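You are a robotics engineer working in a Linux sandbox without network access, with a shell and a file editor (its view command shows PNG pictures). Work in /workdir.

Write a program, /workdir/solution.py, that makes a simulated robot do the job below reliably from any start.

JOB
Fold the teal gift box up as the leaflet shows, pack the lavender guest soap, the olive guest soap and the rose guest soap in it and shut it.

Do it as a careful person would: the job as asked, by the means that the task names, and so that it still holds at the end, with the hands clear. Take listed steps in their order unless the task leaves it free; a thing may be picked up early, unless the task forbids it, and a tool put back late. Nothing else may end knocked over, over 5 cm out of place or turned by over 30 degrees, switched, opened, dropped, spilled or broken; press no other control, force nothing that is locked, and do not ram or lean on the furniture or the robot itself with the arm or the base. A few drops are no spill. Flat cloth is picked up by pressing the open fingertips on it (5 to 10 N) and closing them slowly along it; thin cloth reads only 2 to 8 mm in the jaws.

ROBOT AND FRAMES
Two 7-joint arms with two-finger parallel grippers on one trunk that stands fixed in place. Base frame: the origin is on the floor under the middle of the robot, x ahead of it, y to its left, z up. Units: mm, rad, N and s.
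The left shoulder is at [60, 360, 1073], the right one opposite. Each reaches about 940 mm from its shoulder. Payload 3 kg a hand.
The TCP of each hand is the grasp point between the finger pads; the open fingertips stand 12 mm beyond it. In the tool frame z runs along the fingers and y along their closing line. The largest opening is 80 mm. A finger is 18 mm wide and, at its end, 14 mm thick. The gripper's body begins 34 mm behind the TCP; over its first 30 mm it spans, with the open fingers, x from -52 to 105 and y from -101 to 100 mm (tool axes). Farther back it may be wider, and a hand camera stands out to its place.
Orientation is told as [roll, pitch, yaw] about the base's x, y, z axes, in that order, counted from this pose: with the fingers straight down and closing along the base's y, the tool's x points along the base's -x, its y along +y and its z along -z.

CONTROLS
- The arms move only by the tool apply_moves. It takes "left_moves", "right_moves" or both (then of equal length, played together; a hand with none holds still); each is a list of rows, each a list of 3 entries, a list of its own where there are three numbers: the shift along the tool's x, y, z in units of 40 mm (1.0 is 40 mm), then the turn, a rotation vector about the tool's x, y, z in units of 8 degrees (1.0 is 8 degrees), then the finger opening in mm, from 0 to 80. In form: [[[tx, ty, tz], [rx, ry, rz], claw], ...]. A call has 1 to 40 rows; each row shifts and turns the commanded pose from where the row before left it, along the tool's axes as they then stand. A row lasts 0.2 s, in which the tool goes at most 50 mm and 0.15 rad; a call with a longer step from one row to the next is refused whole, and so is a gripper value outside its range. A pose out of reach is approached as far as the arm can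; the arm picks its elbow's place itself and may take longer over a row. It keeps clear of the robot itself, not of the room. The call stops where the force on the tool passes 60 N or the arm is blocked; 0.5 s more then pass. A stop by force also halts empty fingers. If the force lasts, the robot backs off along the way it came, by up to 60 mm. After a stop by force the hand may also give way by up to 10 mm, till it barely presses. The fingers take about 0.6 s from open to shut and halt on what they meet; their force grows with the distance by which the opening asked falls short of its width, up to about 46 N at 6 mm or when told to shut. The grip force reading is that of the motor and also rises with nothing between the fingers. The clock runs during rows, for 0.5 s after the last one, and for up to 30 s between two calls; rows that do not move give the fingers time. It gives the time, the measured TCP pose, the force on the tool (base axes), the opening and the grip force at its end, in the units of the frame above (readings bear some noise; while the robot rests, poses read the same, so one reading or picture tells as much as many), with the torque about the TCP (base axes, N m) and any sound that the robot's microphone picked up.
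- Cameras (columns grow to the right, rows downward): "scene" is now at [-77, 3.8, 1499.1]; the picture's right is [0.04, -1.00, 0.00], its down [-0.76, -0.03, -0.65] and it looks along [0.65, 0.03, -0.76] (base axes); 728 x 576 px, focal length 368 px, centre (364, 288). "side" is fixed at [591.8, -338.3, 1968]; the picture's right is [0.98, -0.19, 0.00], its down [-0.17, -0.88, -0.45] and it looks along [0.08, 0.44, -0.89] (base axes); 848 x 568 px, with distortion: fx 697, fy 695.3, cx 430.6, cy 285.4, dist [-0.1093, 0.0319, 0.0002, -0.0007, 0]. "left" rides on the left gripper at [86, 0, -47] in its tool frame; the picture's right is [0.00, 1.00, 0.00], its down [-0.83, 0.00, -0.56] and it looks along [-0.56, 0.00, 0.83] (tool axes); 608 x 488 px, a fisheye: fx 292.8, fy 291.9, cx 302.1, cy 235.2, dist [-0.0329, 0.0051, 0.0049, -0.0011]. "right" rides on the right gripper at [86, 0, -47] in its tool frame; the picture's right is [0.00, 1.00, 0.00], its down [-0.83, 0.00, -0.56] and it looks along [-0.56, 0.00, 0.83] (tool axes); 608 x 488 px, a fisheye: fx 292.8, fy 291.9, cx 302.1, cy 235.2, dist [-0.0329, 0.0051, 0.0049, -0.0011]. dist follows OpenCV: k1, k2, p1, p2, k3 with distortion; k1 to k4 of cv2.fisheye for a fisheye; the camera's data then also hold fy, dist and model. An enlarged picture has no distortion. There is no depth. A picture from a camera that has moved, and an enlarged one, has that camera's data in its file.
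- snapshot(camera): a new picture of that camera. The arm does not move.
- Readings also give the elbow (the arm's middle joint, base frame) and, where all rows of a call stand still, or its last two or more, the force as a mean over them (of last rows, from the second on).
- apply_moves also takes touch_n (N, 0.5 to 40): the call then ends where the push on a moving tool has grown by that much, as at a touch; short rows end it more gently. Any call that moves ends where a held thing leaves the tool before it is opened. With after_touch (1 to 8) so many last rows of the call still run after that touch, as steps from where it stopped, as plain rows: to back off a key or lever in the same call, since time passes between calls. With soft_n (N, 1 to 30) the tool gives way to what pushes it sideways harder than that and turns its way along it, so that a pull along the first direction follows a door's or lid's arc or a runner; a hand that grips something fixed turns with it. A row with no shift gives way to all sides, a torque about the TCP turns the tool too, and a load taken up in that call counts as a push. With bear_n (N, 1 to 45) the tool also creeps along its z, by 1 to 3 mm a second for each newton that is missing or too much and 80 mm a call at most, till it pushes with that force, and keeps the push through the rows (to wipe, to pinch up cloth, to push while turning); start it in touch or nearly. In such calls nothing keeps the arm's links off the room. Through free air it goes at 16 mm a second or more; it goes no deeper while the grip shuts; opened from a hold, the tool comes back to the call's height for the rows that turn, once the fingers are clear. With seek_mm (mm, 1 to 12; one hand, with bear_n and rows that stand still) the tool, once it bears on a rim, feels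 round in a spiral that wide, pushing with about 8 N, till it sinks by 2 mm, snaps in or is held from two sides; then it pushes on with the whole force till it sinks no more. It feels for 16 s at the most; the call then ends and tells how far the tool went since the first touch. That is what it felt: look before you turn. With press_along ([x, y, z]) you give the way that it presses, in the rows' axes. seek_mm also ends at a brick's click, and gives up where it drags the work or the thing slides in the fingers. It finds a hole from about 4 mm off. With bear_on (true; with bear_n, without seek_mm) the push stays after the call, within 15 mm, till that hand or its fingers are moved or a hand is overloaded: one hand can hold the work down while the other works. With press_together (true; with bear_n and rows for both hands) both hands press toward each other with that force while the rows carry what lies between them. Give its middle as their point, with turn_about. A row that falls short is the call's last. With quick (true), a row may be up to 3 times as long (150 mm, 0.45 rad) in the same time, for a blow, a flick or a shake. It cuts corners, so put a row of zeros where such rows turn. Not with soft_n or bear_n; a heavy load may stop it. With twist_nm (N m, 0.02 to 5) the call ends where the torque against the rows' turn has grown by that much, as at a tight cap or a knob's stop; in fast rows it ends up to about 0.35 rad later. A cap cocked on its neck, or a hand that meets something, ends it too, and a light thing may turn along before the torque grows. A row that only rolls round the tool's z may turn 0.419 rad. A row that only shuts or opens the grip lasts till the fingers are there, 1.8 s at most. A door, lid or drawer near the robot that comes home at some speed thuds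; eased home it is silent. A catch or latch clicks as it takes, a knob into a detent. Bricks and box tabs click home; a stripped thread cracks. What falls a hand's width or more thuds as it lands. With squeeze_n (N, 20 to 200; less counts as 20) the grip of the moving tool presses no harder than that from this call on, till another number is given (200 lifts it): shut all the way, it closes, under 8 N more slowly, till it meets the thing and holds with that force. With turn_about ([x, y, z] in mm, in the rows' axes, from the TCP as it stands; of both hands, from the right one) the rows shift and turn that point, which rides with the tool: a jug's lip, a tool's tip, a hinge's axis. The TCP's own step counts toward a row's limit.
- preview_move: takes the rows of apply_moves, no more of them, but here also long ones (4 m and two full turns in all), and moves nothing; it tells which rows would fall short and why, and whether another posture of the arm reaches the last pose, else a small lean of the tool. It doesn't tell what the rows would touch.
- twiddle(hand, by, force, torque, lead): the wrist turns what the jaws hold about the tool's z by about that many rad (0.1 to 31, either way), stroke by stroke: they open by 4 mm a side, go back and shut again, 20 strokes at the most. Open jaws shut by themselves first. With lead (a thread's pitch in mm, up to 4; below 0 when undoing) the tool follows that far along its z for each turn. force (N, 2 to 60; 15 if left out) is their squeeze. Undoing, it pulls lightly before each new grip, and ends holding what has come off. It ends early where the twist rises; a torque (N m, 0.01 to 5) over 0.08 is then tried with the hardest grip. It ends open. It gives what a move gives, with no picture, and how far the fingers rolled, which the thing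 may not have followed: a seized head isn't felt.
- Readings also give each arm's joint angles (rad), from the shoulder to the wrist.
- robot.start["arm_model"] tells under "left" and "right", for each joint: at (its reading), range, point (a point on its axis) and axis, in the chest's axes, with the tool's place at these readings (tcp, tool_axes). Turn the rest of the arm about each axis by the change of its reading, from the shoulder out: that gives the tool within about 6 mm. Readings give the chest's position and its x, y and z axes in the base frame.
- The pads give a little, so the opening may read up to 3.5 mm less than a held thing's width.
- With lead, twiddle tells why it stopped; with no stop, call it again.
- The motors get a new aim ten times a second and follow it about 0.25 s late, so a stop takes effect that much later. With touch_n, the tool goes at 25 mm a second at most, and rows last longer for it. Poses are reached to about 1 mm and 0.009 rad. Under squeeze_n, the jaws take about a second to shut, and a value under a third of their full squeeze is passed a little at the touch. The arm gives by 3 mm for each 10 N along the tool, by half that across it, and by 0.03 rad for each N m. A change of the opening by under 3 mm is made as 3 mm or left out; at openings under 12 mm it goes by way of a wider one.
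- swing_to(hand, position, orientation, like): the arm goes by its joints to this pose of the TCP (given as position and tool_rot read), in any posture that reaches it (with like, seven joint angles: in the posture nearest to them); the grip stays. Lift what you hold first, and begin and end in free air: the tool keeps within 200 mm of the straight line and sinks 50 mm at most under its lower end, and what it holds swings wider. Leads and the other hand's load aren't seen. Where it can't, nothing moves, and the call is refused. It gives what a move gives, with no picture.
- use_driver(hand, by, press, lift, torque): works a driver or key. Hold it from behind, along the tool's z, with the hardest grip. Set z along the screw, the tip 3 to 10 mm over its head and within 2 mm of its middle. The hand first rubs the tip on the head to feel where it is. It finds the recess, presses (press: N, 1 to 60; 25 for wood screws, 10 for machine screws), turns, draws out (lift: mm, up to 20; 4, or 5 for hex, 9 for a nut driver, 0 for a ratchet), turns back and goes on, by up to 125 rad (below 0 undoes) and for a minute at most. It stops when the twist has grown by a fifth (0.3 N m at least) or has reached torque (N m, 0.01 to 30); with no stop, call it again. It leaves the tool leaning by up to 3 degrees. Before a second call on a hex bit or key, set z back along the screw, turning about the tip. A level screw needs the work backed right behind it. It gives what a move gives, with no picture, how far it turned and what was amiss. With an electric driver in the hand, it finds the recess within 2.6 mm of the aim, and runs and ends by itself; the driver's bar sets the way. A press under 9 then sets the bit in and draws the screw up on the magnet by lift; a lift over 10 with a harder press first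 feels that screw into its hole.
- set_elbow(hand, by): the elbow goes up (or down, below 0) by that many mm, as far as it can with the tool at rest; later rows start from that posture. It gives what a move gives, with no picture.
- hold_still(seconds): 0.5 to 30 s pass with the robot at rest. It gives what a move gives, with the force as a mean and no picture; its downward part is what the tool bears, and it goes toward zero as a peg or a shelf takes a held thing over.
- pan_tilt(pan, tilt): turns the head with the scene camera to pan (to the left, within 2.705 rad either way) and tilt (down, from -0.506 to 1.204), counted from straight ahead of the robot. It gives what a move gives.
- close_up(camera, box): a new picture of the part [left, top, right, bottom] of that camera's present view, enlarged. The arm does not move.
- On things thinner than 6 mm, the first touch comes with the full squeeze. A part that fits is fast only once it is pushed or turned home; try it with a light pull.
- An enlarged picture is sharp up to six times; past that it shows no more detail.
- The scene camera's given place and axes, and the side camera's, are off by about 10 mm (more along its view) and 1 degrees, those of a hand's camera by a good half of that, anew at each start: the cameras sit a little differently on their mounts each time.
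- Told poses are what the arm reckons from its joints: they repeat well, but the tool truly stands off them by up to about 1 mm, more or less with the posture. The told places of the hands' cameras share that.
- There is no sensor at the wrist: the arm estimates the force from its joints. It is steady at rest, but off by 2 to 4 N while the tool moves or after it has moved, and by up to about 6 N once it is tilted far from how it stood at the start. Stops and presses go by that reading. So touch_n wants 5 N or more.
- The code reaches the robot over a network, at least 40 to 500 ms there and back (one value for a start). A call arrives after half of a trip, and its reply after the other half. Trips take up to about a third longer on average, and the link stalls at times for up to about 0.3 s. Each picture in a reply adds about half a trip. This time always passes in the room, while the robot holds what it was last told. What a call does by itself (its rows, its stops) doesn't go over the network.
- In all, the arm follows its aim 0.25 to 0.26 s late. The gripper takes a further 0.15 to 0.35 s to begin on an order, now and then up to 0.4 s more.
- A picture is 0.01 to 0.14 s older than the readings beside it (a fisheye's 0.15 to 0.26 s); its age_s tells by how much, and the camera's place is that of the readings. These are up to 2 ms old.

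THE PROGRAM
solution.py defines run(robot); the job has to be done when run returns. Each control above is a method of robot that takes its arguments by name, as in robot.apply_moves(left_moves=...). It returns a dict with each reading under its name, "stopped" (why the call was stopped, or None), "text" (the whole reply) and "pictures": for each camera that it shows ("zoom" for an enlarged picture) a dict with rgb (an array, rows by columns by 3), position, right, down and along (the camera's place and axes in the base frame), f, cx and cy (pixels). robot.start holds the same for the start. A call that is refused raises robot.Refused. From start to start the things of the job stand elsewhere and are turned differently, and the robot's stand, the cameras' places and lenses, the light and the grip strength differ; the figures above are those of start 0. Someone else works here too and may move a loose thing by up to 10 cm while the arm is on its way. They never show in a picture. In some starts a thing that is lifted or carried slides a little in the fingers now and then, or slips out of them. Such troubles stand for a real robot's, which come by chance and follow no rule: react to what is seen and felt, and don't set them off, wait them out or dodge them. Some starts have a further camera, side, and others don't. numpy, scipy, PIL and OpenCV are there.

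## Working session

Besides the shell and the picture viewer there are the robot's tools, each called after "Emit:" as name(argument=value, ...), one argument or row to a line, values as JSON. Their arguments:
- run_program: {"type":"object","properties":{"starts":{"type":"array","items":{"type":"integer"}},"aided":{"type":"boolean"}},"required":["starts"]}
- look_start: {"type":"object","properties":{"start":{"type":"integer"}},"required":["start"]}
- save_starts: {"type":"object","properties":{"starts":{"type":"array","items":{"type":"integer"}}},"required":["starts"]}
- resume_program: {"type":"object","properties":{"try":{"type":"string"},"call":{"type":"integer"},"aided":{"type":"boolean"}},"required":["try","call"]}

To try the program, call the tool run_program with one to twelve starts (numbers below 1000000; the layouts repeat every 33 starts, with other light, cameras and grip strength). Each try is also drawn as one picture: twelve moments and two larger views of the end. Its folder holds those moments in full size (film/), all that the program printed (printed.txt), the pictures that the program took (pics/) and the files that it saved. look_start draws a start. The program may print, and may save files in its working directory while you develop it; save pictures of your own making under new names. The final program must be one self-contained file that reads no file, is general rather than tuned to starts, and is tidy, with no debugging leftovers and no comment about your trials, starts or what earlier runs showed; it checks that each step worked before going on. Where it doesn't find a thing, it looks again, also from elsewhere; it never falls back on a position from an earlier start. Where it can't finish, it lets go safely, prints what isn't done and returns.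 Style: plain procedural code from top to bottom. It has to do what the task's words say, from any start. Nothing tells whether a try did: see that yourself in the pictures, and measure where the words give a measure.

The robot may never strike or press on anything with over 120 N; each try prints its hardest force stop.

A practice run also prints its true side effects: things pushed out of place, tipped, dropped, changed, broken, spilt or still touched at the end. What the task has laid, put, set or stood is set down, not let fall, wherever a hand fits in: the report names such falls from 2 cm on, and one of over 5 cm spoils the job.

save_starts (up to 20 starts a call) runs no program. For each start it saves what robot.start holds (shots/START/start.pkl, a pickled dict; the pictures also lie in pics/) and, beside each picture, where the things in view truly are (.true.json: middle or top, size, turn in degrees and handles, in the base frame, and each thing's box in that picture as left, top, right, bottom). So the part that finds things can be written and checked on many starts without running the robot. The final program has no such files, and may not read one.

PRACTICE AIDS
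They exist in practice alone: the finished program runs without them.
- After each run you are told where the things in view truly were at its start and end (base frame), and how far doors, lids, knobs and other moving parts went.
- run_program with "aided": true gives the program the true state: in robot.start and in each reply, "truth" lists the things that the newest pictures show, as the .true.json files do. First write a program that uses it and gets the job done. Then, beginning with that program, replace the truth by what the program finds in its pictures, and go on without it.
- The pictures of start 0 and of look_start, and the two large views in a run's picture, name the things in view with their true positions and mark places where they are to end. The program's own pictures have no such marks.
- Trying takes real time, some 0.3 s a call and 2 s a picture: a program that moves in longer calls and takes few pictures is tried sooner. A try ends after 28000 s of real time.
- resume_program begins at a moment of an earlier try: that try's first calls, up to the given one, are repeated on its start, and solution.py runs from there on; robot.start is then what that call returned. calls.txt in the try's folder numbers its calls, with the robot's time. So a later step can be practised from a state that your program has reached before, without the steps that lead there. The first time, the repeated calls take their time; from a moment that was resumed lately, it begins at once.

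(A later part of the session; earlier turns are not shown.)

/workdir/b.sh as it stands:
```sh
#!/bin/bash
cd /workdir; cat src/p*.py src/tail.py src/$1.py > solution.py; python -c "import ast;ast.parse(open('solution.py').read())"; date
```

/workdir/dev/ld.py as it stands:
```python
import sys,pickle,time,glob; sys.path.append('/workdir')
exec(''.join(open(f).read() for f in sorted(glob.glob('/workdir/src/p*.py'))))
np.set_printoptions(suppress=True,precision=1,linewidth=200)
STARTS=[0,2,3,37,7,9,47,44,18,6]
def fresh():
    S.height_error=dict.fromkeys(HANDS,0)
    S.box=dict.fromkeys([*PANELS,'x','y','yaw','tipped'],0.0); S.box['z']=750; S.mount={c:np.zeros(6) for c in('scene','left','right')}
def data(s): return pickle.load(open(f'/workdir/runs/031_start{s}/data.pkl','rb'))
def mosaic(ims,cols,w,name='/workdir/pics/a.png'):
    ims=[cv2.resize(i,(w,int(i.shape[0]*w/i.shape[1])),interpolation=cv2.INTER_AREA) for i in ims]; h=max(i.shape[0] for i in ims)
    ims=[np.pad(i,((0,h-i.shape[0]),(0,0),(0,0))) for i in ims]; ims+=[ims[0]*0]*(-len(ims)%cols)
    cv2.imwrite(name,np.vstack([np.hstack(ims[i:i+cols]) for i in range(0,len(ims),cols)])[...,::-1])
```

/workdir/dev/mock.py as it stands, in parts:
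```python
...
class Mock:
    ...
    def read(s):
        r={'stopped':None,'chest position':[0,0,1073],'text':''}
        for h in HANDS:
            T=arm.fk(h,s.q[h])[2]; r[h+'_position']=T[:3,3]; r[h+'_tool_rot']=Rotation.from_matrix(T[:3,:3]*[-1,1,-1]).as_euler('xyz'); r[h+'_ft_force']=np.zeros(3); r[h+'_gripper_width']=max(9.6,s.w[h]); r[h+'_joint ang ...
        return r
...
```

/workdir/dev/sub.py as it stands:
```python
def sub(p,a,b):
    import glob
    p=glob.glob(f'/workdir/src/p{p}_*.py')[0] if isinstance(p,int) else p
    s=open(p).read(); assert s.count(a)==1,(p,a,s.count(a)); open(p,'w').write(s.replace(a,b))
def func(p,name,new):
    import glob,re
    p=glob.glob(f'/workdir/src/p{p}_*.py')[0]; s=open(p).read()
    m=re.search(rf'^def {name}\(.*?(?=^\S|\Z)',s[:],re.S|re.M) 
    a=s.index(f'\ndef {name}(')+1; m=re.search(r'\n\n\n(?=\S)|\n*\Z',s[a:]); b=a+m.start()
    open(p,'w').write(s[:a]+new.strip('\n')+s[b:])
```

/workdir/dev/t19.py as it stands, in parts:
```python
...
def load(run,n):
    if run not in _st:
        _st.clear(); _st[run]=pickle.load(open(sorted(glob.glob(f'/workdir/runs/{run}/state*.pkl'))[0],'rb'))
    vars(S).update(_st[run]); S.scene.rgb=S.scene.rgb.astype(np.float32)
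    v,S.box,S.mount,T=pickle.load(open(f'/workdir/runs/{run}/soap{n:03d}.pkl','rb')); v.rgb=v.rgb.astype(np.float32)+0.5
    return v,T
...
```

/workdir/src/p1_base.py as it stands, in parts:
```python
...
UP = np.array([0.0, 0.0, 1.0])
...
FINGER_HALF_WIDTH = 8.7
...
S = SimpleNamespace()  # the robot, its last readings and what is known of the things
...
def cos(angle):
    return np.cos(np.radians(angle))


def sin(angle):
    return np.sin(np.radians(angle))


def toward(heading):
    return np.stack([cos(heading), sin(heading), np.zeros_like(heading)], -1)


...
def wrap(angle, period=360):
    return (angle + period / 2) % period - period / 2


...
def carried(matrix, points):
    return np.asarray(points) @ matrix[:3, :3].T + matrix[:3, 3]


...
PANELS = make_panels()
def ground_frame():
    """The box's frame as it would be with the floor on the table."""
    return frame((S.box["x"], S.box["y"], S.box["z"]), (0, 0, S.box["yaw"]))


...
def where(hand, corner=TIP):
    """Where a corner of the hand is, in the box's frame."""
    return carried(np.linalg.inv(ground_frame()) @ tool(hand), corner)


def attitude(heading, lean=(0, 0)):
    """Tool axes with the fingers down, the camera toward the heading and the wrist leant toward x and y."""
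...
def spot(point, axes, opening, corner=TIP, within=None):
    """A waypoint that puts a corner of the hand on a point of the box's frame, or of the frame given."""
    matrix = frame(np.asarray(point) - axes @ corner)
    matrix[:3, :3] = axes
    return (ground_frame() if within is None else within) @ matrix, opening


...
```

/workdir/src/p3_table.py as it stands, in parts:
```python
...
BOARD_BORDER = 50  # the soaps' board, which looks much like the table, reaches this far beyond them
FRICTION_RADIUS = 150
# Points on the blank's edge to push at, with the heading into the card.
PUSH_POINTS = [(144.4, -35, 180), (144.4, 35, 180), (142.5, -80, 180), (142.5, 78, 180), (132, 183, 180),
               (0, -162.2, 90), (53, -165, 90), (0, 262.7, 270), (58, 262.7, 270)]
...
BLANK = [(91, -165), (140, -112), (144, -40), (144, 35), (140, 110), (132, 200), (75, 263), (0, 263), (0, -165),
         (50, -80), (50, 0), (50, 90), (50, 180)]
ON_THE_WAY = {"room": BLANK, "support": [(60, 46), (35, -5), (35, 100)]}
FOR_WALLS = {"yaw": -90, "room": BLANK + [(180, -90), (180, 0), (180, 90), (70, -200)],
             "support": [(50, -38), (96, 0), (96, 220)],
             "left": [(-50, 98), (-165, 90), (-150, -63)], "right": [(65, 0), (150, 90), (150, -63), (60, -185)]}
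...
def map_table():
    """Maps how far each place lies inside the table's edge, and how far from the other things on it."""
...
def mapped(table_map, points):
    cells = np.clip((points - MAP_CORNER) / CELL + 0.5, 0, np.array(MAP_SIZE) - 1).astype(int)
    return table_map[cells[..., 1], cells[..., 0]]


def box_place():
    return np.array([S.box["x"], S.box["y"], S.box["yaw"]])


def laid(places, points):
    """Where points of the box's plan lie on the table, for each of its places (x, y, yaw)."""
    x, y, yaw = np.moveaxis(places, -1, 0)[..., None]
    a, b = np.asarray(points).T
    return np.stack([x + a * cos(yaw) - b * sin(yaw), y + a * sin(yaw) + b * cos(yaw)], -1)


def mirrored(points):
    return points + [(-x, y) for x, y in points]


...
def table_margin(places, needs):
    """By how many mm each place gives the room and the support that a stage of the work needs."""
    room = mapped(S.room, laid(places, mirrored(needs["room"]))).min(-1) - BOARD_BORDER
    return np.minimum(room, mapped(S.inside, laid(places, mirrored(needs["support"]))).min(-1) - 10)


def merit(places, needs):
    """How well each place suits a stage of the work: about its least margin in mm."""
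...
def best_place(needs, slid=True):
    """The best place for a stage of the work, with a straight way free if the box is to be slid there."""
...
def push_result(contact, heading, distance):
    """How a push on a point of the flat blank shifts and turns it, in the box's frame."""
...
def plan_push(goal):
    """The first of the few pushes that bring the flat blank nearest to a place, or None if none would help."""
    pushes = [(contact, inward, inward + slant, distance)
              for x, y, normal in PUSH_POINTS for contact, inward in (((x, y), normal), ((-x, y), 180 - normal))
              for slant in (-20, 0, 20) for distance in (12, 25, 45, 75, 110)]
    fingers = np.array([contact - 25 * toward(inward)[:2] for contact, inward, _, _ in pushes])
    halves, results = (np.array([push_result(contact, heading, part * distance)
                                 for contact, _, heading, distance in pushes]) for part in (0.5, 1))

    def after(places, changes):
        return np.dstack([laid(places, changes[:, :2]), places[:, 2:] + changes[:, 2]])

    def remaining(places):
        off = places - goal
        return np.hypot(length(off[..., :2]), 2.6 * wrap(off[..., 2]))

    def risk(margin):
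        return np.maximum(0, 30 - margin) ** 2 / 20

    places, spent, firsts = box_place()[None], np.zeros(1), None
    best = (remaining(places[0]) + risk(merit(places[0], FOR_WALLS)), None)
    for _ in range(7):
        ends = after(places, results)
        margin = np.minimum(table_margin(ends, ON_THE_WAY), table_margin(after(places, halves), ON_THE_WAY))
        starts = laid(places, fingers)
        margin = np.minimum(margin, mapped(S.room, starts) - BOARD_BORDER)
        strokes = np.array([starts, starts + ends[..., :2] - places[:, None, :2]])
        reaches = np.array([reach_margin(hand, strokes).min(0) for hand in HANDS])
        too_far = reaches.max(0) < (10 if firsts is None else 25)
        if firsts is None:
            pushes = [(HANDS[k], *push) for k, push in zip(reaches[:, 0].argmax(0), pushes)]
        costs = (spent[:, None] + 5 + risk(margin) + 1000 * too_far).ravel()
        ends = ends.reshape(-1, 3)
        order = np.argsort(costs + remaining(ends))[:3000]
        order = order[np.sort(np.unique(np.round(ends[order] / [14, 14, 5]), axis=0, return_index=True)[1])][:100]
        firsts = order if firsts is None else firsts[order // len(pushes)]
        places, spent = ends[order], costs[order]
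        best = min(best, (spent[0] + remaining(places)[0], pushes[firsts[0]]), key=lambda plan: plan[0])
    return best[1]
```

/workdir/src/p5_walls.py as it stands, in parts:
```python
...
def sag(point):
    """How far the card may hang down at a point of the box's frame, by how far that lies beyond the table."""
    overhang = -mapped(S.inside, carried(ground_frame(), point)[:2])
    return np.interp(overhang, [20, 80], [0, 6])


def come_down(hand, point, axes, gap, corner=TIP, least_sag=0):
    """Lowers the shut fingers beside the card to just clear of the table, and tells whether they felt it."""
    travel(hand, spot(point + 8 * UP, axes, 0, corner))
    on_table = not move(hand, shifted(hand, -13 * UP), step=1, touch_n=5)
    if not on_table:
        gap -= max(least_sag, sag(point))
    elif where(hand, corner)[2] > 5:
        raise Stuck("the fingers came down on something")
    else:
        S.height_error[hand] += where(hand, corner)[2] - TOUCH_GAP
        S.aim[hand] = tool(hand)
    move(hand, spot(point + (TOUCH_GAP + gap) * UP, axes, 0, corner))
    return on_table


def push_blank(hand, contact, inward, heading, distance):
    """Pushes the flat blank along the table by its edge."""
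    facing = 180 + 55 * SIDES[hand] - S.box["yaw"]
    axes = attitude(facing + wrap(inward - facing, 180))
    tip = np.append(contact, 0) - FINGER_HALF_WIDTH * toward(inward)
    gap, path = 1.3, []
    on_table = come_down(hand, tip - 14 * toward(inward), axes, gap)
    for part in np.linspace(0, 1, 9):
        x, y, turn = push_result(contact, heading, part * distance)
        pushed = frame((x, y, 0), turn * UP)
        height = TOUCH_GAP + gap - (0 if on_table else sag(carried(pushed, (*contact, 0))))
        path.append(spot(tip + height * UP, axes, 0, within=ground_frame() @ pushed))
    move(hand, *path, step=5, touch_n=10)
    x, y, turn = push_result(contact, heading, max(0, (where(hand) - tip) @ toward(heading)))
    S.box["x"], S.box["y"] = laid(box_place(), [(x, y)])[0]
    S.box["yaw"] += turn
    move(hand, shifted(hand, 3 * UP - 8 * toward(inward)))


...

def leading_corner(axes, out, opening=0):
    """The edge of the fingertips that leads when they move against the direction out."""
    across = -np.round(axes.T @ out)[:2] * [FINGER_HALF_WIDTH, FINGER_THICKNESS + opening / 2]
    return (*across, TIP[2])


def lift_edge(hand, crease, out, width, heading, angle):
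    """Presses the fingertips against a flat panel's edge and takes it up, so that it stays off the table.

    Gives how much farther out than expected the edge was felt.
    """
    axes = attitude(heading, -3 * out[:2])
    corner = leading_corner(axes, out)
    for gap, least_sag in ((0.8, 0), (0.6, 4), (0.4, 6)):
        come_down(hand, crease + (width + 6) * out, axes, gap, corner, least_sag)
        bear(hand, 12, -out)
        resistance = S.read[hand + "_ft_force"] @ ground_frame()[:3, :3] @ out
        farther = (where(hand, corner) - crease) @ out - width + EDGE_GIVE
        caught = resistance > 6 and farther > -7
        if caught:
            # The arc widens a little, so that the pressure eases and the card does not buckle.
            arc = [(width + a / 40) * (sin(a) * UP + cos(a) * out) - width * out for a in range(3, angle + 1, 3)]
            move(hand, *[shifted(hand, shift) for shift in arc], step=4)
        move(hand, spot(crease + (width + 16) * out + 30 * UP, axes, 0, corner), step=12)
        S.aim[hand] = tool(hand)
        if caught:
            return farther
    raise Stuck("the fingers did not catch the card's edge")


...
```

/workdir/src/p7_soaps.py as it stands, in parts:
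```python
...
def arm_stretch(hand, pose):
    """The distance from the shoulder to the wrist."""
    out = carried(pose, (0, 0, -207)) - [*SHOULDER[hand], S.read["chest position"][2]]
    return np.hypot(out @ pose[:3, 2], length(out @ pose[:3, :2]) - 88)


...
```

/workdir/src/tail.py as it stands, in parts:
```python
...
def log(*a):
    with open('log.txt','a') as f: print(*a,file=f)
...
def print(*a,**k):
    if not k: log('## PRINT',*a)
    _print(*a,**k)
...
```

View /workdir/pics/a.png

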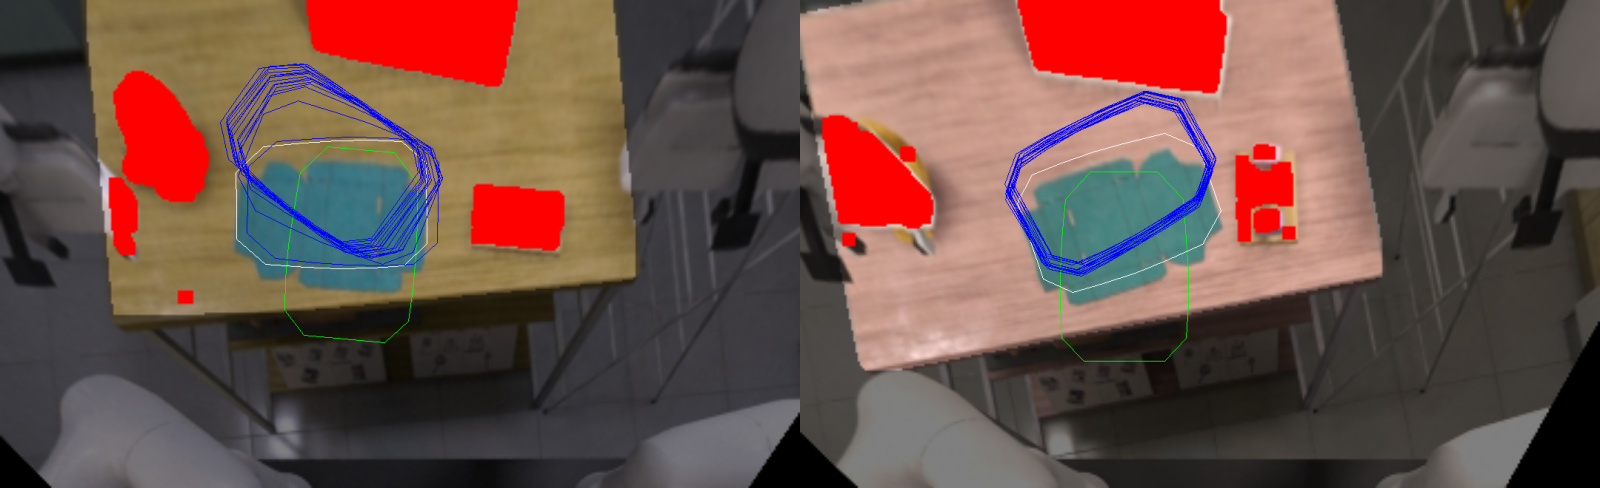

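View /workdir/runs/074_start664/film.png

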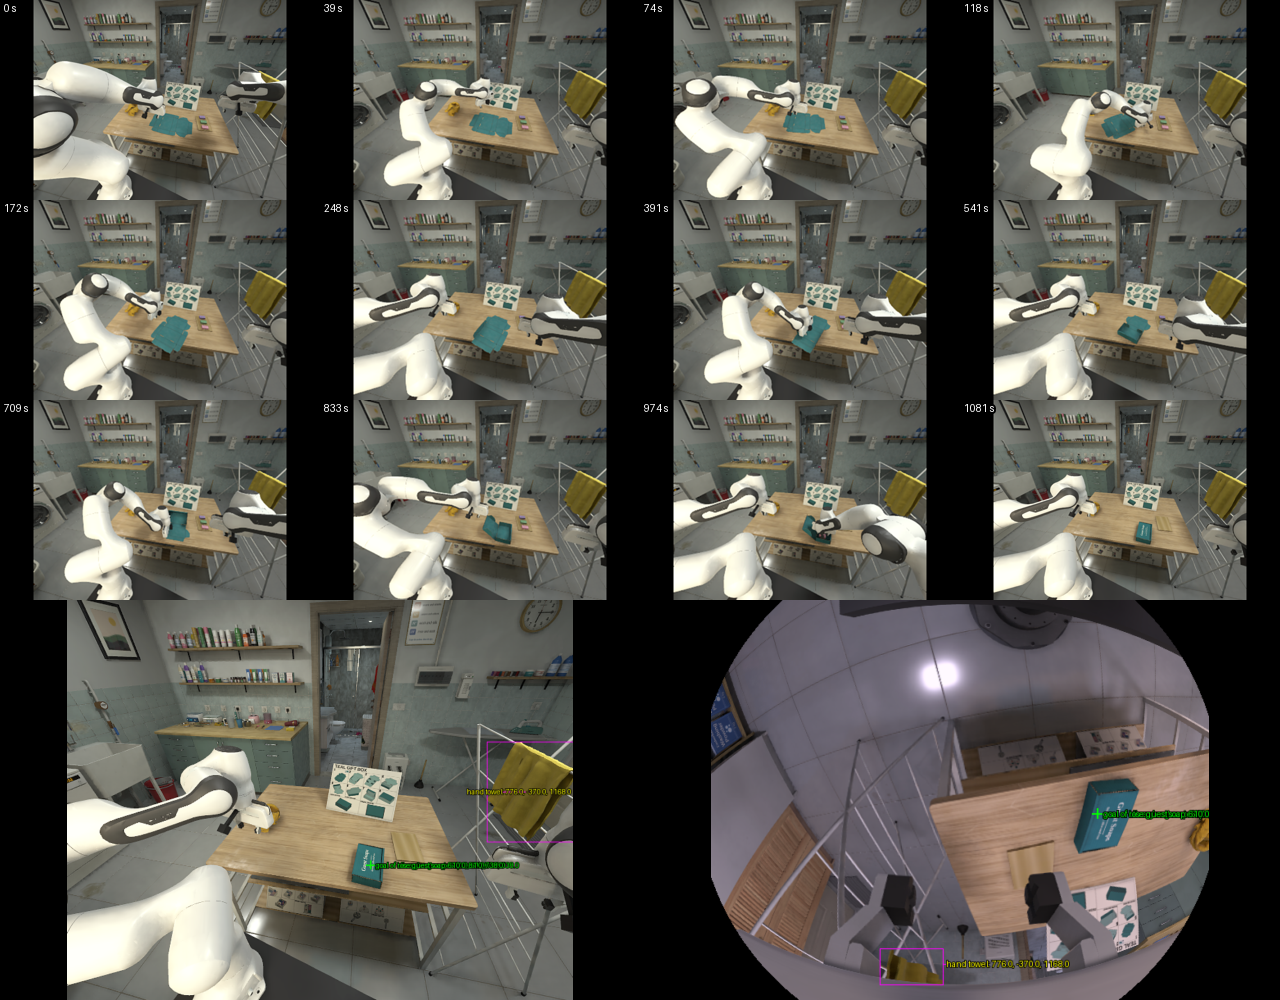

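```bash
cd /workdir && ls; ls dev; grep -il 'drag' runs/*/solution.py | head -60 | tr '\n' ' '; grep -n -i -A22 'def drag' $(grep -il 'def drag' runs/*/solution.py | tail -1) | cut -c1-200 | head -70
```

```text
b.sh
dev
l.sh
pics
r.sh
rf.sh
runs
shots
solution.py
src
src_bak_045
src_bak_052
src_bak_055
src_bak_059
src_bak_060
src_bak_061
src_bak_062
src_bak_064
src_bak_072
start0
tools_truth.py
x.sh
arm.py
c1.py
e1.py
e10.py
e11.py
e12.py
e13.py
e14.py
e15.py
e16.py
e17.py
e18.py
e2.py
e3.py
e4.py
e5.py
e6.py
e7.py
e8.py
e9.py
edge.py
fold0.py
fold1.py
jt.py
ld.py
lib0.py
lib1.py
mock.py
mont.py
places.pkl
r1.py
r2.py
r3.py
sub.py
t1.py
t10.py
t11.py
t12.py
t13.py
t14.py
t15.py
t16.py
t17.py
t18.py
t19.py
t2.py
t20.py
t21.py
t22.py
t23.py
t24.py
t25.py
t26.py
t27.py
t28.py
t29.py
t3.py
t30.py
t31.py
t32.py
t33.py
t34.py
t35.py
t36.py
t37.py
t38.py
t4.py
t40.py
t41.py
t42.py
t5.py
t6.py
t7.py
t8.py
t9.py
two.py
runs/014_start3/solution.py runs/015_start3/solution.py runs/020_start1/solution.py runs/020_start10/solution.py runs/020_start17/solution.py runs/020_start18/solution.py runs/020_start2/solution.py runs/042_start4/solution.py runs/043_start4/solution.py runs/044_start4/solution.py runs/045_start0/solution.py runs/045_start3/solution.py runs/045_start47/solution.py runs/045_start7/solution.py runs/046_start0/solution.py runs/046_start17/solution.py runs/046_start3/solution.py runs/046_start47/solution.py runs/047_start0/solution.py runs/048_start47/solution.py runs/049_start0/solution.py runs/049_start1/solution.py runs/049_start2/solution.py runs/049_start4/solution.py runs/050_start2/solution.py runs/051_start2/solution.py runs/052_start2/solution.py runs/053_start2/solution.py runs/054_start2/solution.py runs/055_start10/solution.py runs/055_start11/solution.py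 runs/055_start5/solution.py runs/055_start6/solution.py runs/055_start8/solution.py runs/055_start9/solution.py runs/056_start10/solution.py runs/057_start10/solution.py runs/058_start10/solution.py runs/058_start12/solution.py runs/058_start13/solution.py runs/058_start14/solution.py runs/058_start5/solution.py runs/058_start6/solution.py runs/059_start13/solution.py runs/059_start15/solution.py runs/059_start16/solution.py runs/059_start18/solution.py runs/059_start19/solution.py runs/059_start43/solution.py runs/059_start45/solution.py runs/059_start47/solution.py runs/060_start66/solution.py runs/060_start67/solution.py runs/060_start68/solution.py runs/060_start69/solution.py runs/060_start70/solution.py runs/060_start73/solution.py runs/060_start74/solution.py runs/060_start75/solution.py runs/061_start106/solution.py 143:def drag(h, shift, turn, tag, step=8):
144-    p, R = pose(h); c0, B0 = S["B"]; q0 = at(h)
145-    N = int(max(np.linalg.norm(shift) / step, abs(turn) / 4, 1)) + 1
146-    path = [(p + np.array([*shift, 0]) * k / N, Rot.from_euler("z", turn * k / N, degrees=True).as_matrix() @ R, 80) for k in range(1, N + 1)]
147-    sync(h); play(h, path); true_box()
148-    log(tag, shift, turn, "slip", at(h) - q0, "turned", np.degrees(Rot.from_matrix(S["B"][1] @ B0.T).as_rotvec()[2]).round(), "F", force(h), "M", S["r"][h + "_moment"][2])
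149-def run(robot):
150-    init(robot); true_box(); h = "left"
151-    s = 1 if W([1, 0, 0])[0] < W([0, 0, 0])[0] else -1
152-    A = max((att(0), att(180)), key=lambda A: (S["B"][1] @ A)[:, 0] @ [-1, 1, 0])
153-    for name, (x, y) in (("floor", (0, 0)), ("side", (s * 120, 0))):
154-        hold(h, x, y, A, 80, 20, 100)
155-        drag(h, (0, 50), 0, name); drag(h, (-40, 0), 0, name); drag(h, (40, 0), 0, name, 2); drag(h, (0, 0), -20, name); drag(h, (0, 0), 20, name)
156-        up(h)
```

```bash
cd /workdir && python - <<'E'
import json,glob,numpy as np
seen={}
for d in glob.glob('shots/*'):
    s=int(d.split('/')[1]); f=glob.glob(d+'/pics/*scene*.true.json')
    if not f: continue
    t=json.load(open(f[0])); t=t if isinstance(t,list) else t.get('things',t)
    for o in t:
        if o['name']=='teal gift box': seen.setdefault(s%33,[]).append([*o['centre'][:2],o['yaw']])
for k in sorted(seen):
    a=np.array(seen[k]); x,y,w=a[0]; bx,by=x-46*np.sin(np.radians(w)),y+46*np.cos(np.radians(w))
    print(k,len(a),a.mean(0).round(),np.ptp(a,axis=0).round(),'balance',round(bx),round(by),'dist L',round(np.hypot(bx-60,by-360)))
E
```

```text
0 6 [627. 318. -25.] [0. 1. 0.] balance 646 361 dist L 586
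1 6 [531. 290. -78.] [0. 0. 0.] balance 576 300 dist L 520
2 6 [520. 352.  23.] [0. 0. 0.] balance 502 394 dist L 443
3 6 [502. -53. -85.] [0. 0. 0.] balance 548 -49 dist L 637
4 6 [ 683.  279. -175.] [0. 0. 0.] balance 687 233 dist L 640
5 5 [680. -29.  20.] [0. 1. 0.] balance 664 13 dist L 697
6 5 [ 673.  318. -162.] [0. 0. 0.] balance 687 274 dist L 633
7 5 [696. 344.  43.] [0. 0. 0.] balance 665 378 dist L 605
8 5 [684. 201.  -4.] [0. 0. 0.] balance 687 247 dist L 637
9 5 [604. 285.   6.] [0. 0. 0.] balance 599 331 dist L 540
10 6 [583. 199. -34.] [0. 0. 1.] balance 609 237 dist L 562
11 6 [645. 329.  47.] [1. 0. 0.] balance 611 360 dist L 551
12 6 [657. 175.  16.] [0. 0. 0.] balance 644 219 dist L 601
13 6 [626. 175. -83.] [0. 0. 0.] balance 672 181 dist L 637
14 6 [600. -25. -34.] [0. 0. 0.] balance 626 13 dist L 664
15 5 [ 561.   67. -127.] [0. 0. 0.] balance 598 39 dist L 626
16 5 [551.  91. 106.] [0. 0. 0.] balance 507 78 dist L 528
17 5 [552. 159.  18.] [0. 0. 0.] balance 538 203 dist L 503
18 5 [519. 292.  -7.] [0. 0. 0.] balance 525 338 dist L 465
19 5 [578. 254.  20.] [0. 0. 0.] balance 562 297 dist L 506
20 6 [657. 231. -84.] [0. 0. 0.] balance 703 236 dist L 655
21 6 [ 580.  299. -113.] [0. 0. 0.] balance 622 281 dist L 568
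22 6 [651. 140. -52.] [0. 0. 0.] balance 687 168 dist L 656
23 6 [644. 248. -87.] [0. 0. 0.] balance 690 250 dist L 639
24 6 [ 554.  115. -106.] [0. 0. 0.] balance 598 102 dist L 597
```

```bash
cd /workdir && for d in runs/014_start3 runs/015_start3 runs/020_start1 runs/020_start10 runs/020_start17 runs/020_start18 runs/020_start2; do echo $d; cat $d/printed.txt $d/log.txt 2>/dev/null | grep -i 'slip\|drag' | cut -c1-160 | head -12; done
```

```text
runs/014_start3
runs/015_start3
214 dragged [ 1.9 49.3  3.4] F [ 2.2 -5.2 10.6] LS=66 RS=66 LFE=67 RFE=67 LBE=89 RBE=92 box=[541, -54, 750] -92 t0 
runs/020_start1
11 floor (0, 50) 0 slip [-0.7 -1.9 -0.3] turned 0.0 F [ 0.7 -4.3 21.9] M 0.15
14 floor (-40, 0) 0 slip [-0.3  0.6  0.4] turned 0.0 F [ 3.5 -0.8 20.1] M 0.04
19 floor (40, 0) 0 slip [-0.4 -0.2 -0.2] turned 0.0 F [-5.1 -1.  22.2] M 0.07
21 floor (0, 0) -20 slip [ 0.1  0.4 -0. ] turned -14.0 F [-0.1  0.1 20.6] M 0.35
23 floor (0, 0) 20 slip [ 0.9 -0.9  0. ] turned 13.0 F [ 0.   0.3 18.8] M -0.13
34 side (0, 50) 0 slip [0.5 0.  0.2] turned 0.0 F [ 0.  -3.5 19.6] M 0.02
36 side (-40, 0) 0 slip [-0.5  0.2 -0.2] turned 0.0 F [ 5.  -1.7 19.3] M 0.0
42 side (40, 0) 0 slip [ 0.8 -0.5 -0. ] turned 0.0 F [-4.2  0.8 19.8] M -0.19
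44 side (0, 0) -20 slip [-0.5  1.9  0. ] turned -19.0 F [ 1.  -0.6 18.7] M 0.4
46 side (0, 0) 20 slip [ 0.5 -0.8  0. ] turned 19.0 F [-1.5 -0.2 19. ] M -0.29
runs/020_start10
10 floor (0, 50) 0 slip [-2.3  6.7  0.1] turned 0.0 F [-2.  -9.  20.7] M -0.03
12 floor (-40, 0) 0 slip [-2.  -3.1 -0.1] turned 0.0 F [ 8.3 -1.2 18. ] M -0.04
17 floor (40, 0) 0 slip [0.3 2.7 0.1] turned 0.0 F [-7.7 -0.9 20.7] M 0.02
19 floor (0, 0) -20 slip [ 1.9 -1.2  0. ] turned -5.0 F [ 5.9 -4.1 14.8] M 0.28
21 floor (0, 0) 20 slip [-2.5  0.7  0. ] turned 4.0 F [ 0.7  0.3 19.7] M -0.72
31 side (0, 50) 0 slip [-0.   5.7 -0.2] turned -1.0 F [ 0.9 -7.3 14.5] M -0.11
34 side (-40, 0) 0 slip [-0.8 -2.1  0.2] turned 1.0 F [ 6.6 -2.1 14.1] M 0.05
39 side (40, 0) 0 slip [-0.1  1.8  0. ] turned 0.0 F [-6.3 -1.6 17.4] M -0.14
41 side (0, 0) -20 slip [ 3.9 -0.8 -0.1] turned -13.0 F [ 2.1 -3.5 15.3] M 0.19
43 side (0, 0) 20 slip [-1.8 -0.6 -0. ] turned 14.0 F [-1.4 -1.  16.5] M -0.37
runs/020_start17
8 floor (0, 50) 0 slip [ 7.3 35.4  0. ] turned 0.0 F [-7.8 -7.9 19.8] M -0.11
10 floor (-40, 0) 0 slip [-13.2   9.2   0.1] turned 0.0 F [ 9.4  4.3 16.9] M -0.42
15 floor (40, 0) 0 slip [11.7 -7.7 -0. ] turned 0.0 F [-15.8  -0.1  21.9] M -0.2
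16 floor (0, 0) -20 slip [ 5.  -0.4 -0.1] turned 0.0 F [ 0.  -1.1 17.4] M 0.4
18 floor (0, 0) 20 slip [0.7 0.3 0.1] turned 0.0 F [-0.2  2.6 17.7] M -0.59
27 side (0, 50) 0 slip [ 5.  33.4  0.1] turned -1.0 F [-8.6 -9.4 16.9] M -0.16
29 side (-40, 0) 0 slip [-12.4   7.9  -0.2] turned -1.0 F [12.   2.3 15. ] M -0.4
31 side (40, 0) 0 slip [ 2.2 -1.6  0.2] turned 0.0 F [-1.2  2.2  4.5] M -0.15
33 side (0, 0) -20 slip [-0.1  0.4  0.1] turned 0.0 F [-0.5  1.4  0.1] M -0.26
35 side (0, 0) 20 slip [ 1.1 -0.8 -0.1] turned 0.0 F [-0.1  0.   1.3] M -0.24
runs/020_start18
8 floor (0, 50) 0 slip [-3.9  1.   0.1] turned 0.0 F [ 0.6 -3.2 21.5] M 0.2
9 floor (-40, 0) 0 slip [-0.2 -0.   0. ] turned 0.0 F [ 3.6 -0.1 20.9] M -0.02
14 floor (40, 0) 0 slip [ 0.2 -0.3 -0. ] turned 0.0 F [-4.   0.1 19.7] M 0.14
16 floor (0, 0) -20 slip [-0.6  0.2  0.1] turned -17.0 F [ 0.9 -1.7 19. ] M 0.44
18 floor (0, 0) 20 slip [0.9 0.2 0. ] turned 15.0 F [-0.1 -1.4 20.6] M -0.33
26 side (0, 50) 0 slip [0.3 2.4 0.1] turned 1.0 F [-0.1 -2.4 18.9] M 0.07
28 side (-40, 0) 0 slip [ 0.7  0.1 -0.2] turned 0.0 F [ 1.5 -0.3 15.9] M -0.01
33 side (40, 0) 0 slip [-0.  -0.4  0.3] turned 0.0 F [-3.2  1.7 17.7] M -0.01
35 side (0, 0) -20 slip [-0.8 -0.8 -0.1] turned -20.0 F [ 1.4 -0.5 16. ] M 0.31
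36 side (0, 0) 20 slip [-0.2 -1.   0. ] turned 19.0 F [-1.7  0.6 18.6] M -0.1
runs/020_start2
8 floor (0, 50) 0 slip [ 1.6 10.   0. ] turned 0.0 F [ 0.7 -0.5  0.4] M -0.03
10 floor (-40, 0) 0 slip [-34.7  15.3   0.2] turned 0.0 F [ 0.9  0.1 -0.2] M -0.02
15 floor (40, 0) 0 slip [ 36.9 -14.1   0.2] turned 0.0 F [ 0.3  0.2 -1. ] M -0.11
16 floor (0, 0) -20 slip [ 0.3 -0.2  0.1] turned 0.0 F [ 0.6  0.4 -1.1] M 0.02
18 floor (0, 0) 20 slip [ 0.7 -0.1 -0.1] turned 0.0 F [1.1 0.2 0.2] M 0.0
27 side (0, 50) 0 slip [ 2.2 21.1  0.1] turned -1.0 F [-2.6 -9.4 18. ] M -0.02
29 side (-40, 0) 0 slip [-1.4  3.6  0.1] turned -1.0 F [10.6  2.1 15.5] M -0.1
32 side (40, 0) 0 slip [ 1.  -1.3  1. ] turned 0.0 F [-0.5  1.4  0.1] M -0.06
33 side (0, 0) -20 slip [ 0.6  0.4 -0.8] turned 0.0 F [ 0.2  0.1 -1.4] M -0.11
35 side (0, 0) 20 slip [-0.6 -0.  -0.1] turned 0.0 F [2.3 0.9 0.2] M -0.17
```

```bash
cd /workdir && cat > dev/t43.py <<'E'
import os; os.environ['OMP_NUM_THREADS']='1'
exec(open('dev/ld.py').read())
if len(sys.argv)>2: exec(sys.argv[2])
from multiprocessing import Pool
def one(a):
    d,seed=a
    fs=sorted(glob.glob(d+'/state*.pkl'))
    if not fs: return
    st=pickle.load(open(fs[0],'rb'))
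    if 'room' not in st or any(st['box'][k] for k in PANELS) or int(fs[0][-7:-4])>45: return
    vars(S).update(st); S.scene.rgb=S.scene.rgb.astype(np.float32); map_table()
    rng=np.random.default_rng(int(d.split('start')[1])+1000*seed)
    p=box_place()
    for _ in range(3000):
        if sys.argv[1]=='layout':
            w=rng.uniform(-180,180); q=np.array([rng.uniform(560,710)+46*sin(w),np.clip(p[1]+rng.uniform(-80,80),-50,400)-46*cos(w),w])
        else:
            q=p+[*(rng.uniform(50,100)*toward(rng.uniform(0,360))[:2]),rng.uniform(-20,20)]
        if mapped(S.room,laid(q,mirrored(BLANK))).min()>35 and mapped(S.inside,laid(q,mirrored(BLANK))).min()>0: break
    else: return
    S.box.update(x=q[0],y=q[1],yaw=q[2])
    p0=box_place(); m0=table_margin(p0,ON_THE_WAY); n=0; worst=99
    for t in range(2):
      goal=best_place(FOR_WALLS,slid=False); good=min(25,merit(goal,FOR_WALLS)-6)
      for _ in range(16):
        push=plan_push(goal) if merit(box_place(),FOR_WALLS)<good else None
        if push is None: break
        h,c,i,hd,dist=push; x,y,t=push_result(c,hd,dist)+rng.normal(0,1,3)*[2+dist*.06,2+dist*.06,.5+dist*.03]
        S.box['x'],S.box['y']=laid(box_place(),[(x,y)])[0]; S.box['yaw']+=t; n+=1; worst=min(worst,table_margin(box_place(),ON_THE_WAY))
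      if merit(box_place(),FOR_WALLS)>good-25: break
    return d,seed,n,round(good),round(merit(box_place(),FOR_WALLS)),round(m0),round(worst),p0.round().tolist()
R=[r for r in Pool(2).map(one,[(d,s) for d in sorted(glob.glob('runs/0[67]*')) for s in range(2)],1) if r]
print(len(R),'mean pushes',np.mean([r[2] for r in R]),'fails',sum(r[4]<r[3]-25 for r in R),'close shaves',sum(r[6]<min(-20,r[5]) for r in R))
for r in R:
    if r[4]<r[3]-25 or r[2]>16 or r[6]<min(-20,r[5]): print(r)
E
time python dev/t43.py layout; python dev/t43.py moved
```

```text
116 mean pushes 6.948275862068965 fails 0 close shaves 1
('runs/074_start668', 0, 6, 25, 30, -10, -29, [664.0, 241.0, -177.0])
116 mean pushes 8.431034482758621 fails 11 close shaves 10
('runs/060_start70', 0, 32, 25, -198, 15, -50, [744.0, 280.0, -163.0])
('runs/060_start74', 1, 32, 23, -543, 0, -36, [765.0, 148.0, -1.0])
('runs/060_start75', 1, 32, 25, -354, -11, -28, [692.0, 271.0, -9.0])
('runs/061_start106', 0, 32, 4, -537, -7, -45, [792.0, 368.0, 28.0])
('runs/061_start107', 0, 32, 24, -386, 13, -43, [755.0, 195.0, -18.0])
('runs/061_start107', 1, 32, 24, -267, 3, -35, [736.0, 138.0, 4.0])
('runs/062_start72', 0, 32, 15, -222, -10, -50, [765.0, 321.0, -173.0])
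('runs/074_start664', 1, 32, 25, -215, 0, -50, [779.0, 281.0, -168.0])
('runs/074_start667', 0, 32, 4, -467, -7, -50, [776.0, 317.0, 62.0])
('runs/074_start668', 0, 32, 25, -266, 3, -45, [709.0, 156.0, -4.0])
('runs/074_start669', 1, 32, 25, -336, -1, -20, [689.0, 263.0, -3.0])
real	2m33.694s
user	4m57.925s
sys	0m2.439s
```

```bash
cd /workdir && python dev/t43.py moved "
src=open('src/p3_table.py').read().replace('def reach_margin(hand, points):','def reach_margin(hand, points, far=790):').replace('790 - distance','far - distance').replace('reach_margin(hand, strokes)','reach_margin(hand, strokes, 850)'); exec(src)"; python - <<'E'
exec(open('dev/ld.py').read())
S.read={'chest position':[0,0,1073]}
for z in (730,770,830):
  for lean in (0,10,15,20,25):
    for d in range(700,950):
        if arm_stretch('left',spot((60+d,360,z),attitude(180,(-lean,0)),0,within=np.eye(4))[0])>705: print(z,lean,d); break
E
```

```text
116 mean pushes 5.982758620689655 fails 1 close shaves 2
('runs/060_start74', 1, 32, 23, -531, 0, -36, [765.0, 148.0, -1.0])
('runs/061_start106', 0, 13, 4, 7, -7, -28, [792.0, 368.0, 28.0])
730 0 783
730 10 816
730 15 830
730 20 843
730 25 854
770 0 788
770 10 823
770 15 838
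770 20 852
770 25 863
830 0 793
830 10 829
830 15 845
830 20 860
830 25 873
```

```bash
cd /workdir && cp -r src src_bak_074 && python - <<'E'
exec(open('dev/sub.py').read())
sub(3,'''FRICTION_RADIUS = 150
''','''FRICTION_RADIUS = 150
REACH_PER_DEGREE = 3.2  # what the fingertips gain in reach when the wrist leans back
''')
sub(3,'''    pushes = [(contact, inward, inward + slant, distance)
''','''    pushes = [(contact, inward, inward + slant, distance, lean)
''')
sub(3,'''              for slant in (-20, 0, 20) for distance in (12, 25, 45, 75, 110)]
    fingers = np.array([contact - 25 * toward(inward)[:2] for contact, inward, _, _ in pushes])
''','''              for slant, distance, lean in product((-20, 0, 20), (12, 25, 45, 75, 110), (0, 16))]
    contacts, inwards, _, _, leans = map(np.array, zip(*pushes))
    fingers = contacts - 25 * toward(inwards)[:, :2]
    wrists = fingers + REACH_PER_DEGREE * leans[:, None] * toward(inwards)[:, :2]
''')
sub(3,"for contact, _, heading, distance in pushes]","for contact, _, heading, distance, _ in pushes]")
sub(3,'''        starts = laid(places, fingers)
        margin = np.minimum(margin, mapped(S.room, starts) - BOARD_BORDER)
''','''        margin = np.minimum(margin, mapped(S.room, laid(places, fingers)) - BOARD_BORDER)
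        starts = laid(places, wrists)
''')
sub(3,"+ 5 + risk(margin)","+ 5 + leans + risk(margin)")
sub(5,'''def push_blank(hand, contact, inward, heading, distance):''','''def push_blank(hand, contact, inward, heading, distance, lean):''')
sub(5,'''    axes = attitude(facing + wrap(inward - facing, 180))
    tip = np.append(contact, 0) - FINGER_HALF_WIDTH * toward(inward)
    gap, path = 1.3, []
    on_table = come_down(hand, tip - 14 * toward(inward), axes, gap)
''','''    axes = attitude(facing + wrap(inward - facing, 180), lean * toward(inward)[:2])
    edge, corner = np.append(contact, 0), leading_corner(axes, -toward(inward))
    gap, path = 1.3, []
    on_table = come_down(hand, edge - 14 * toward(inward), axes, gap, corner)
''')
sub(5,'''sag(carried(pushed, (*contact, 0))))
        path.append(spot(tip + height * UP, axes, 0, within=ground_frame() @ pushed))
''','''sag(carried(pushed, edge)))
        path.append(spot(edge + height * UP, axes, 0, corner, ground_frame() @ pushed))
''')
sub(5,"(where(hand) - tip) @ toward(heading)","(where(hand, corner) - edge) @ toward(heading)")
s=open('src/p5_walls.py').read()
a=s.index('def leading_corner'); b=s.index('def lift_edge'); f=s[a:b]; s=s[:a]+s[b:]
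s=s.replace('def come_down',f+'def come_down'); open('src/p5_walls.py','w').write(s)
E
sed -i 's/h,c,i,hd,dist=push;/h,c,i,hd,dist,ln=push; NL+=ln>0;/; s/n=0; worst=99/n=0; worst=99; NL=0/' dev/t41.py dev/t43.py; sed -i 's/round(worst)$/round(worst),NL/; s/^for r in R:/print("leans",[(r[1],r[7]) for r in R if r[7]])\nfor r in R:/' dev/t41.py; time python dev/t41.py new 0; python dev/t43.py moved; cat src/m1.py r.sh
```

```text
58 mean pushes 5.706896551724138 fails 0 below good-10 0
leans [(4, 1), (7, 1), (8, 1), (8, 1), (16, 1), (8, 1), (4, 1), (8, 1), (4, 1), (7, 1), (8, 1)]
('runs/062_start82', 16, 12, 25, 38, -30, 3, 1)
('runs/071_start346', 16, 12, 25, 34, -40, 15, 0)
('runs/074_start667', 7, 11, 4, 6, -5, 12, 1)
116 mean pushes 6.456896551724138 fails 3 close shaves 5
('runs/060_start74', 1, 32, 23, -543, 0, -36, [765.0, 148.0, -1.0])
('runs/061_start106', 0, 11, 4, 5, -7, -23, [792.0, 368.0, 28.0])
('runs/061_start107', 0, 32, 24, -386, 13, -43, [755.0, 195.0, -18.0])
('runs/062_start72', 0, 32, 15, -222, -10, -50, [765.0, 321.0, -173.0])
('runs/074_start667', 0, 13, 4, 5, -7, -24, [776.0, 317.0, 62.0])

#!/bin/bash
# r.sh try-folder first-step [last-step] ['extra statements']   (resumes after the step before first-step)
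cd /workdir; python - "$@" <<'F'
import sys,zlib,re
d,first=sys.argv[1],int(sys.argv[2]); last=int(sys.argv[3]) if len(sys.argv)>3 else 99
n=int(re.search(rf'## done {first-1} \w+ (\d+)',open(f'runs/{d}/log.txt').read())[1])
z=zlib.compress(open(f'runs/{d}/state{n:03d}.pkl','rb').read())
open('src/m2.py','w').write(f"STATE=_pickle.loads(__import__('zlib').decompress({z!r})); FIRST={first}; LAST={last}; N0={n}\n"+(sys.argv[4] if len(sys.argv)>4 else '')+'\n')
print('resume',d,n)
F
./b.sh m2
real	2m13.742s
user	3m56.333s
sys	0m24.155s
```

```bash
cd /workdir && python - <<'E'
exec(open('dev/sub.py').read())
sub(3,"remaining(places[0]) + risk(merit(places[0], FOR_WALLS))","remaining(places[0]) + min(150, risk(merit(places[0], FOR_WALLS)))")
E
python dev/t41.py new 0; python dev/t43.py moved; python dev/t43.py layout; sed -i 's/h,c,i,hd,dist=push;/h,c,i,hd,dist,ln=push;/; s/JIT=70/JIT=0/' dev/t42.py; python dev/t42.py runs/074_start661 runs/060_start67
```

```text
58 mean pushes 5.706896551724138 fails 0 below good-10 0
leans [(4, 1), (7, 1), (8, 1), (8, 1), (16, 1), (8, 1), (4, 1), (8, 1), (4, 1), (7, 1), (8, 1)]
('runs/062_start82', 16, 12, 25, 38, -30, 3, 1)
('runs/071_start346', 16, 12, 25, 34, -40, 15, 0)
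('runs/074_start667', 7, 11, 4, 6, -5, 12, 1)
116 mean pushes 5.905172413793103 fails 3 close shaves 5
('runs/060_start74', 1, 4, 23, -309, 0, -25, [765.0, 148.0, -1.0])
('runs/061_start106', 0, 11, 4, 5, -7, -23, [792.0, 368.0, 28.0])
('runs/061_start107', 0, 10, 24, -278, 13, -24, [755.0, 195.0, -18.0])
('runs/062_start72', 0, 18, 15, -499, -10, -25, [765.0, 321.0, -173.0])
('runs/074_start667', 0, 13, 4, 5, -7, -24, [776.0, 317.0, 62.0])
Still running in the background as job /tmp/bash_jobs.1000/53a638000149 (pid 17664).
```

```bash
cd /workdir && tail -n +12 /tmp/bash_jobs.1000/53a638000149/stdout; cat > src/m3.py <<'E'
LAST=3
_pb=push_blank
def push_blank(*a):
    p=box_place(); x,y,t=push_result(a[1],a[3],a[4]); log('## push',a,'expect',np.array([*laid(p,[(x,y)])[0],p[2]+t])); _pb(*a)
E
./b.sh m3
```

```text
116 mean pushes 6.801724137931035 fails 0 close shaves 1
('runs/074_start668', 0, 6, 25, 30, -10, -29, [664.0, 241.0, -177.0])
[530.6 290.  -77.5] [530.6 290.  -77.5] [500. 270. -80.]
('left', (144.4, 35), 180, 200, 75, 0) [497.8 348.2 -85.9] 15
('left', (-144.4, 35), 0, -20, 75, 0) [485.1 280.9 -73.2] 32
[530.1 288.7 -77.5] [530.1 288.7 -77.5] [500. 260. -80.]
('left', (142.5, 78), 180, 200, 110, 0) [487.1 391.8 -79.5] 26
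('left', (-142.5, 78), 0, 0, 110, 0) [504.  292.5 -92.1] 17
('left', (-142.5, -80), 0, -20, 75, 0) [492.2 244.8 -79. ] 41
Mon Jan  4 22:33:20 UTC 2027
```

Emit:
run_program(
  starts=[661,668,667,664],
  aided=true,
)

```text
start 661: the simulator could not run this start; take another

start 668: the simulator could not run this start; take another

start 667: the simulator could not run this start; take another

start 664: the simulator could not run this start; take another
```

```bash
cd /workdir && df -h /workdir /tmp | cat; du -sh runs shots; ls runs | tail -5; free -m; wc solution.py; tail -8 solution.py; python -c "import solution"
```

```text
Filesystem      Size  Used Avail Use% Mounted on
/dev/vda        252G   15G   67G  19% /
/dev/vda        252G   15G   67G  19% /
13G	runs
894M	shots
074_start667
074_start668
074_start669
074_start670
074_start671
               total        used        free      shared  buff/cache   available
Mem:            3984         367        3010          13         870        3617
Swap:              0           0           0
 1675  9761 78310 solution.py
    _print(*a,**k)
_run=run; N0=0
def run(robot):
    spy=Spy(robot); spy.n=N0; spy.start={'arm_model':None,**spy.start}; _run(spy)
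LAST=3
_pb=push_blank
def push_blank(*a):
    p=box_place(); x,y,t=push_result(a[1],a[3],a[4]); log('## push',a,'expect',np.array([*laid(p,[(x,y)])[0],p[2]+t])); _pb(*a)
```

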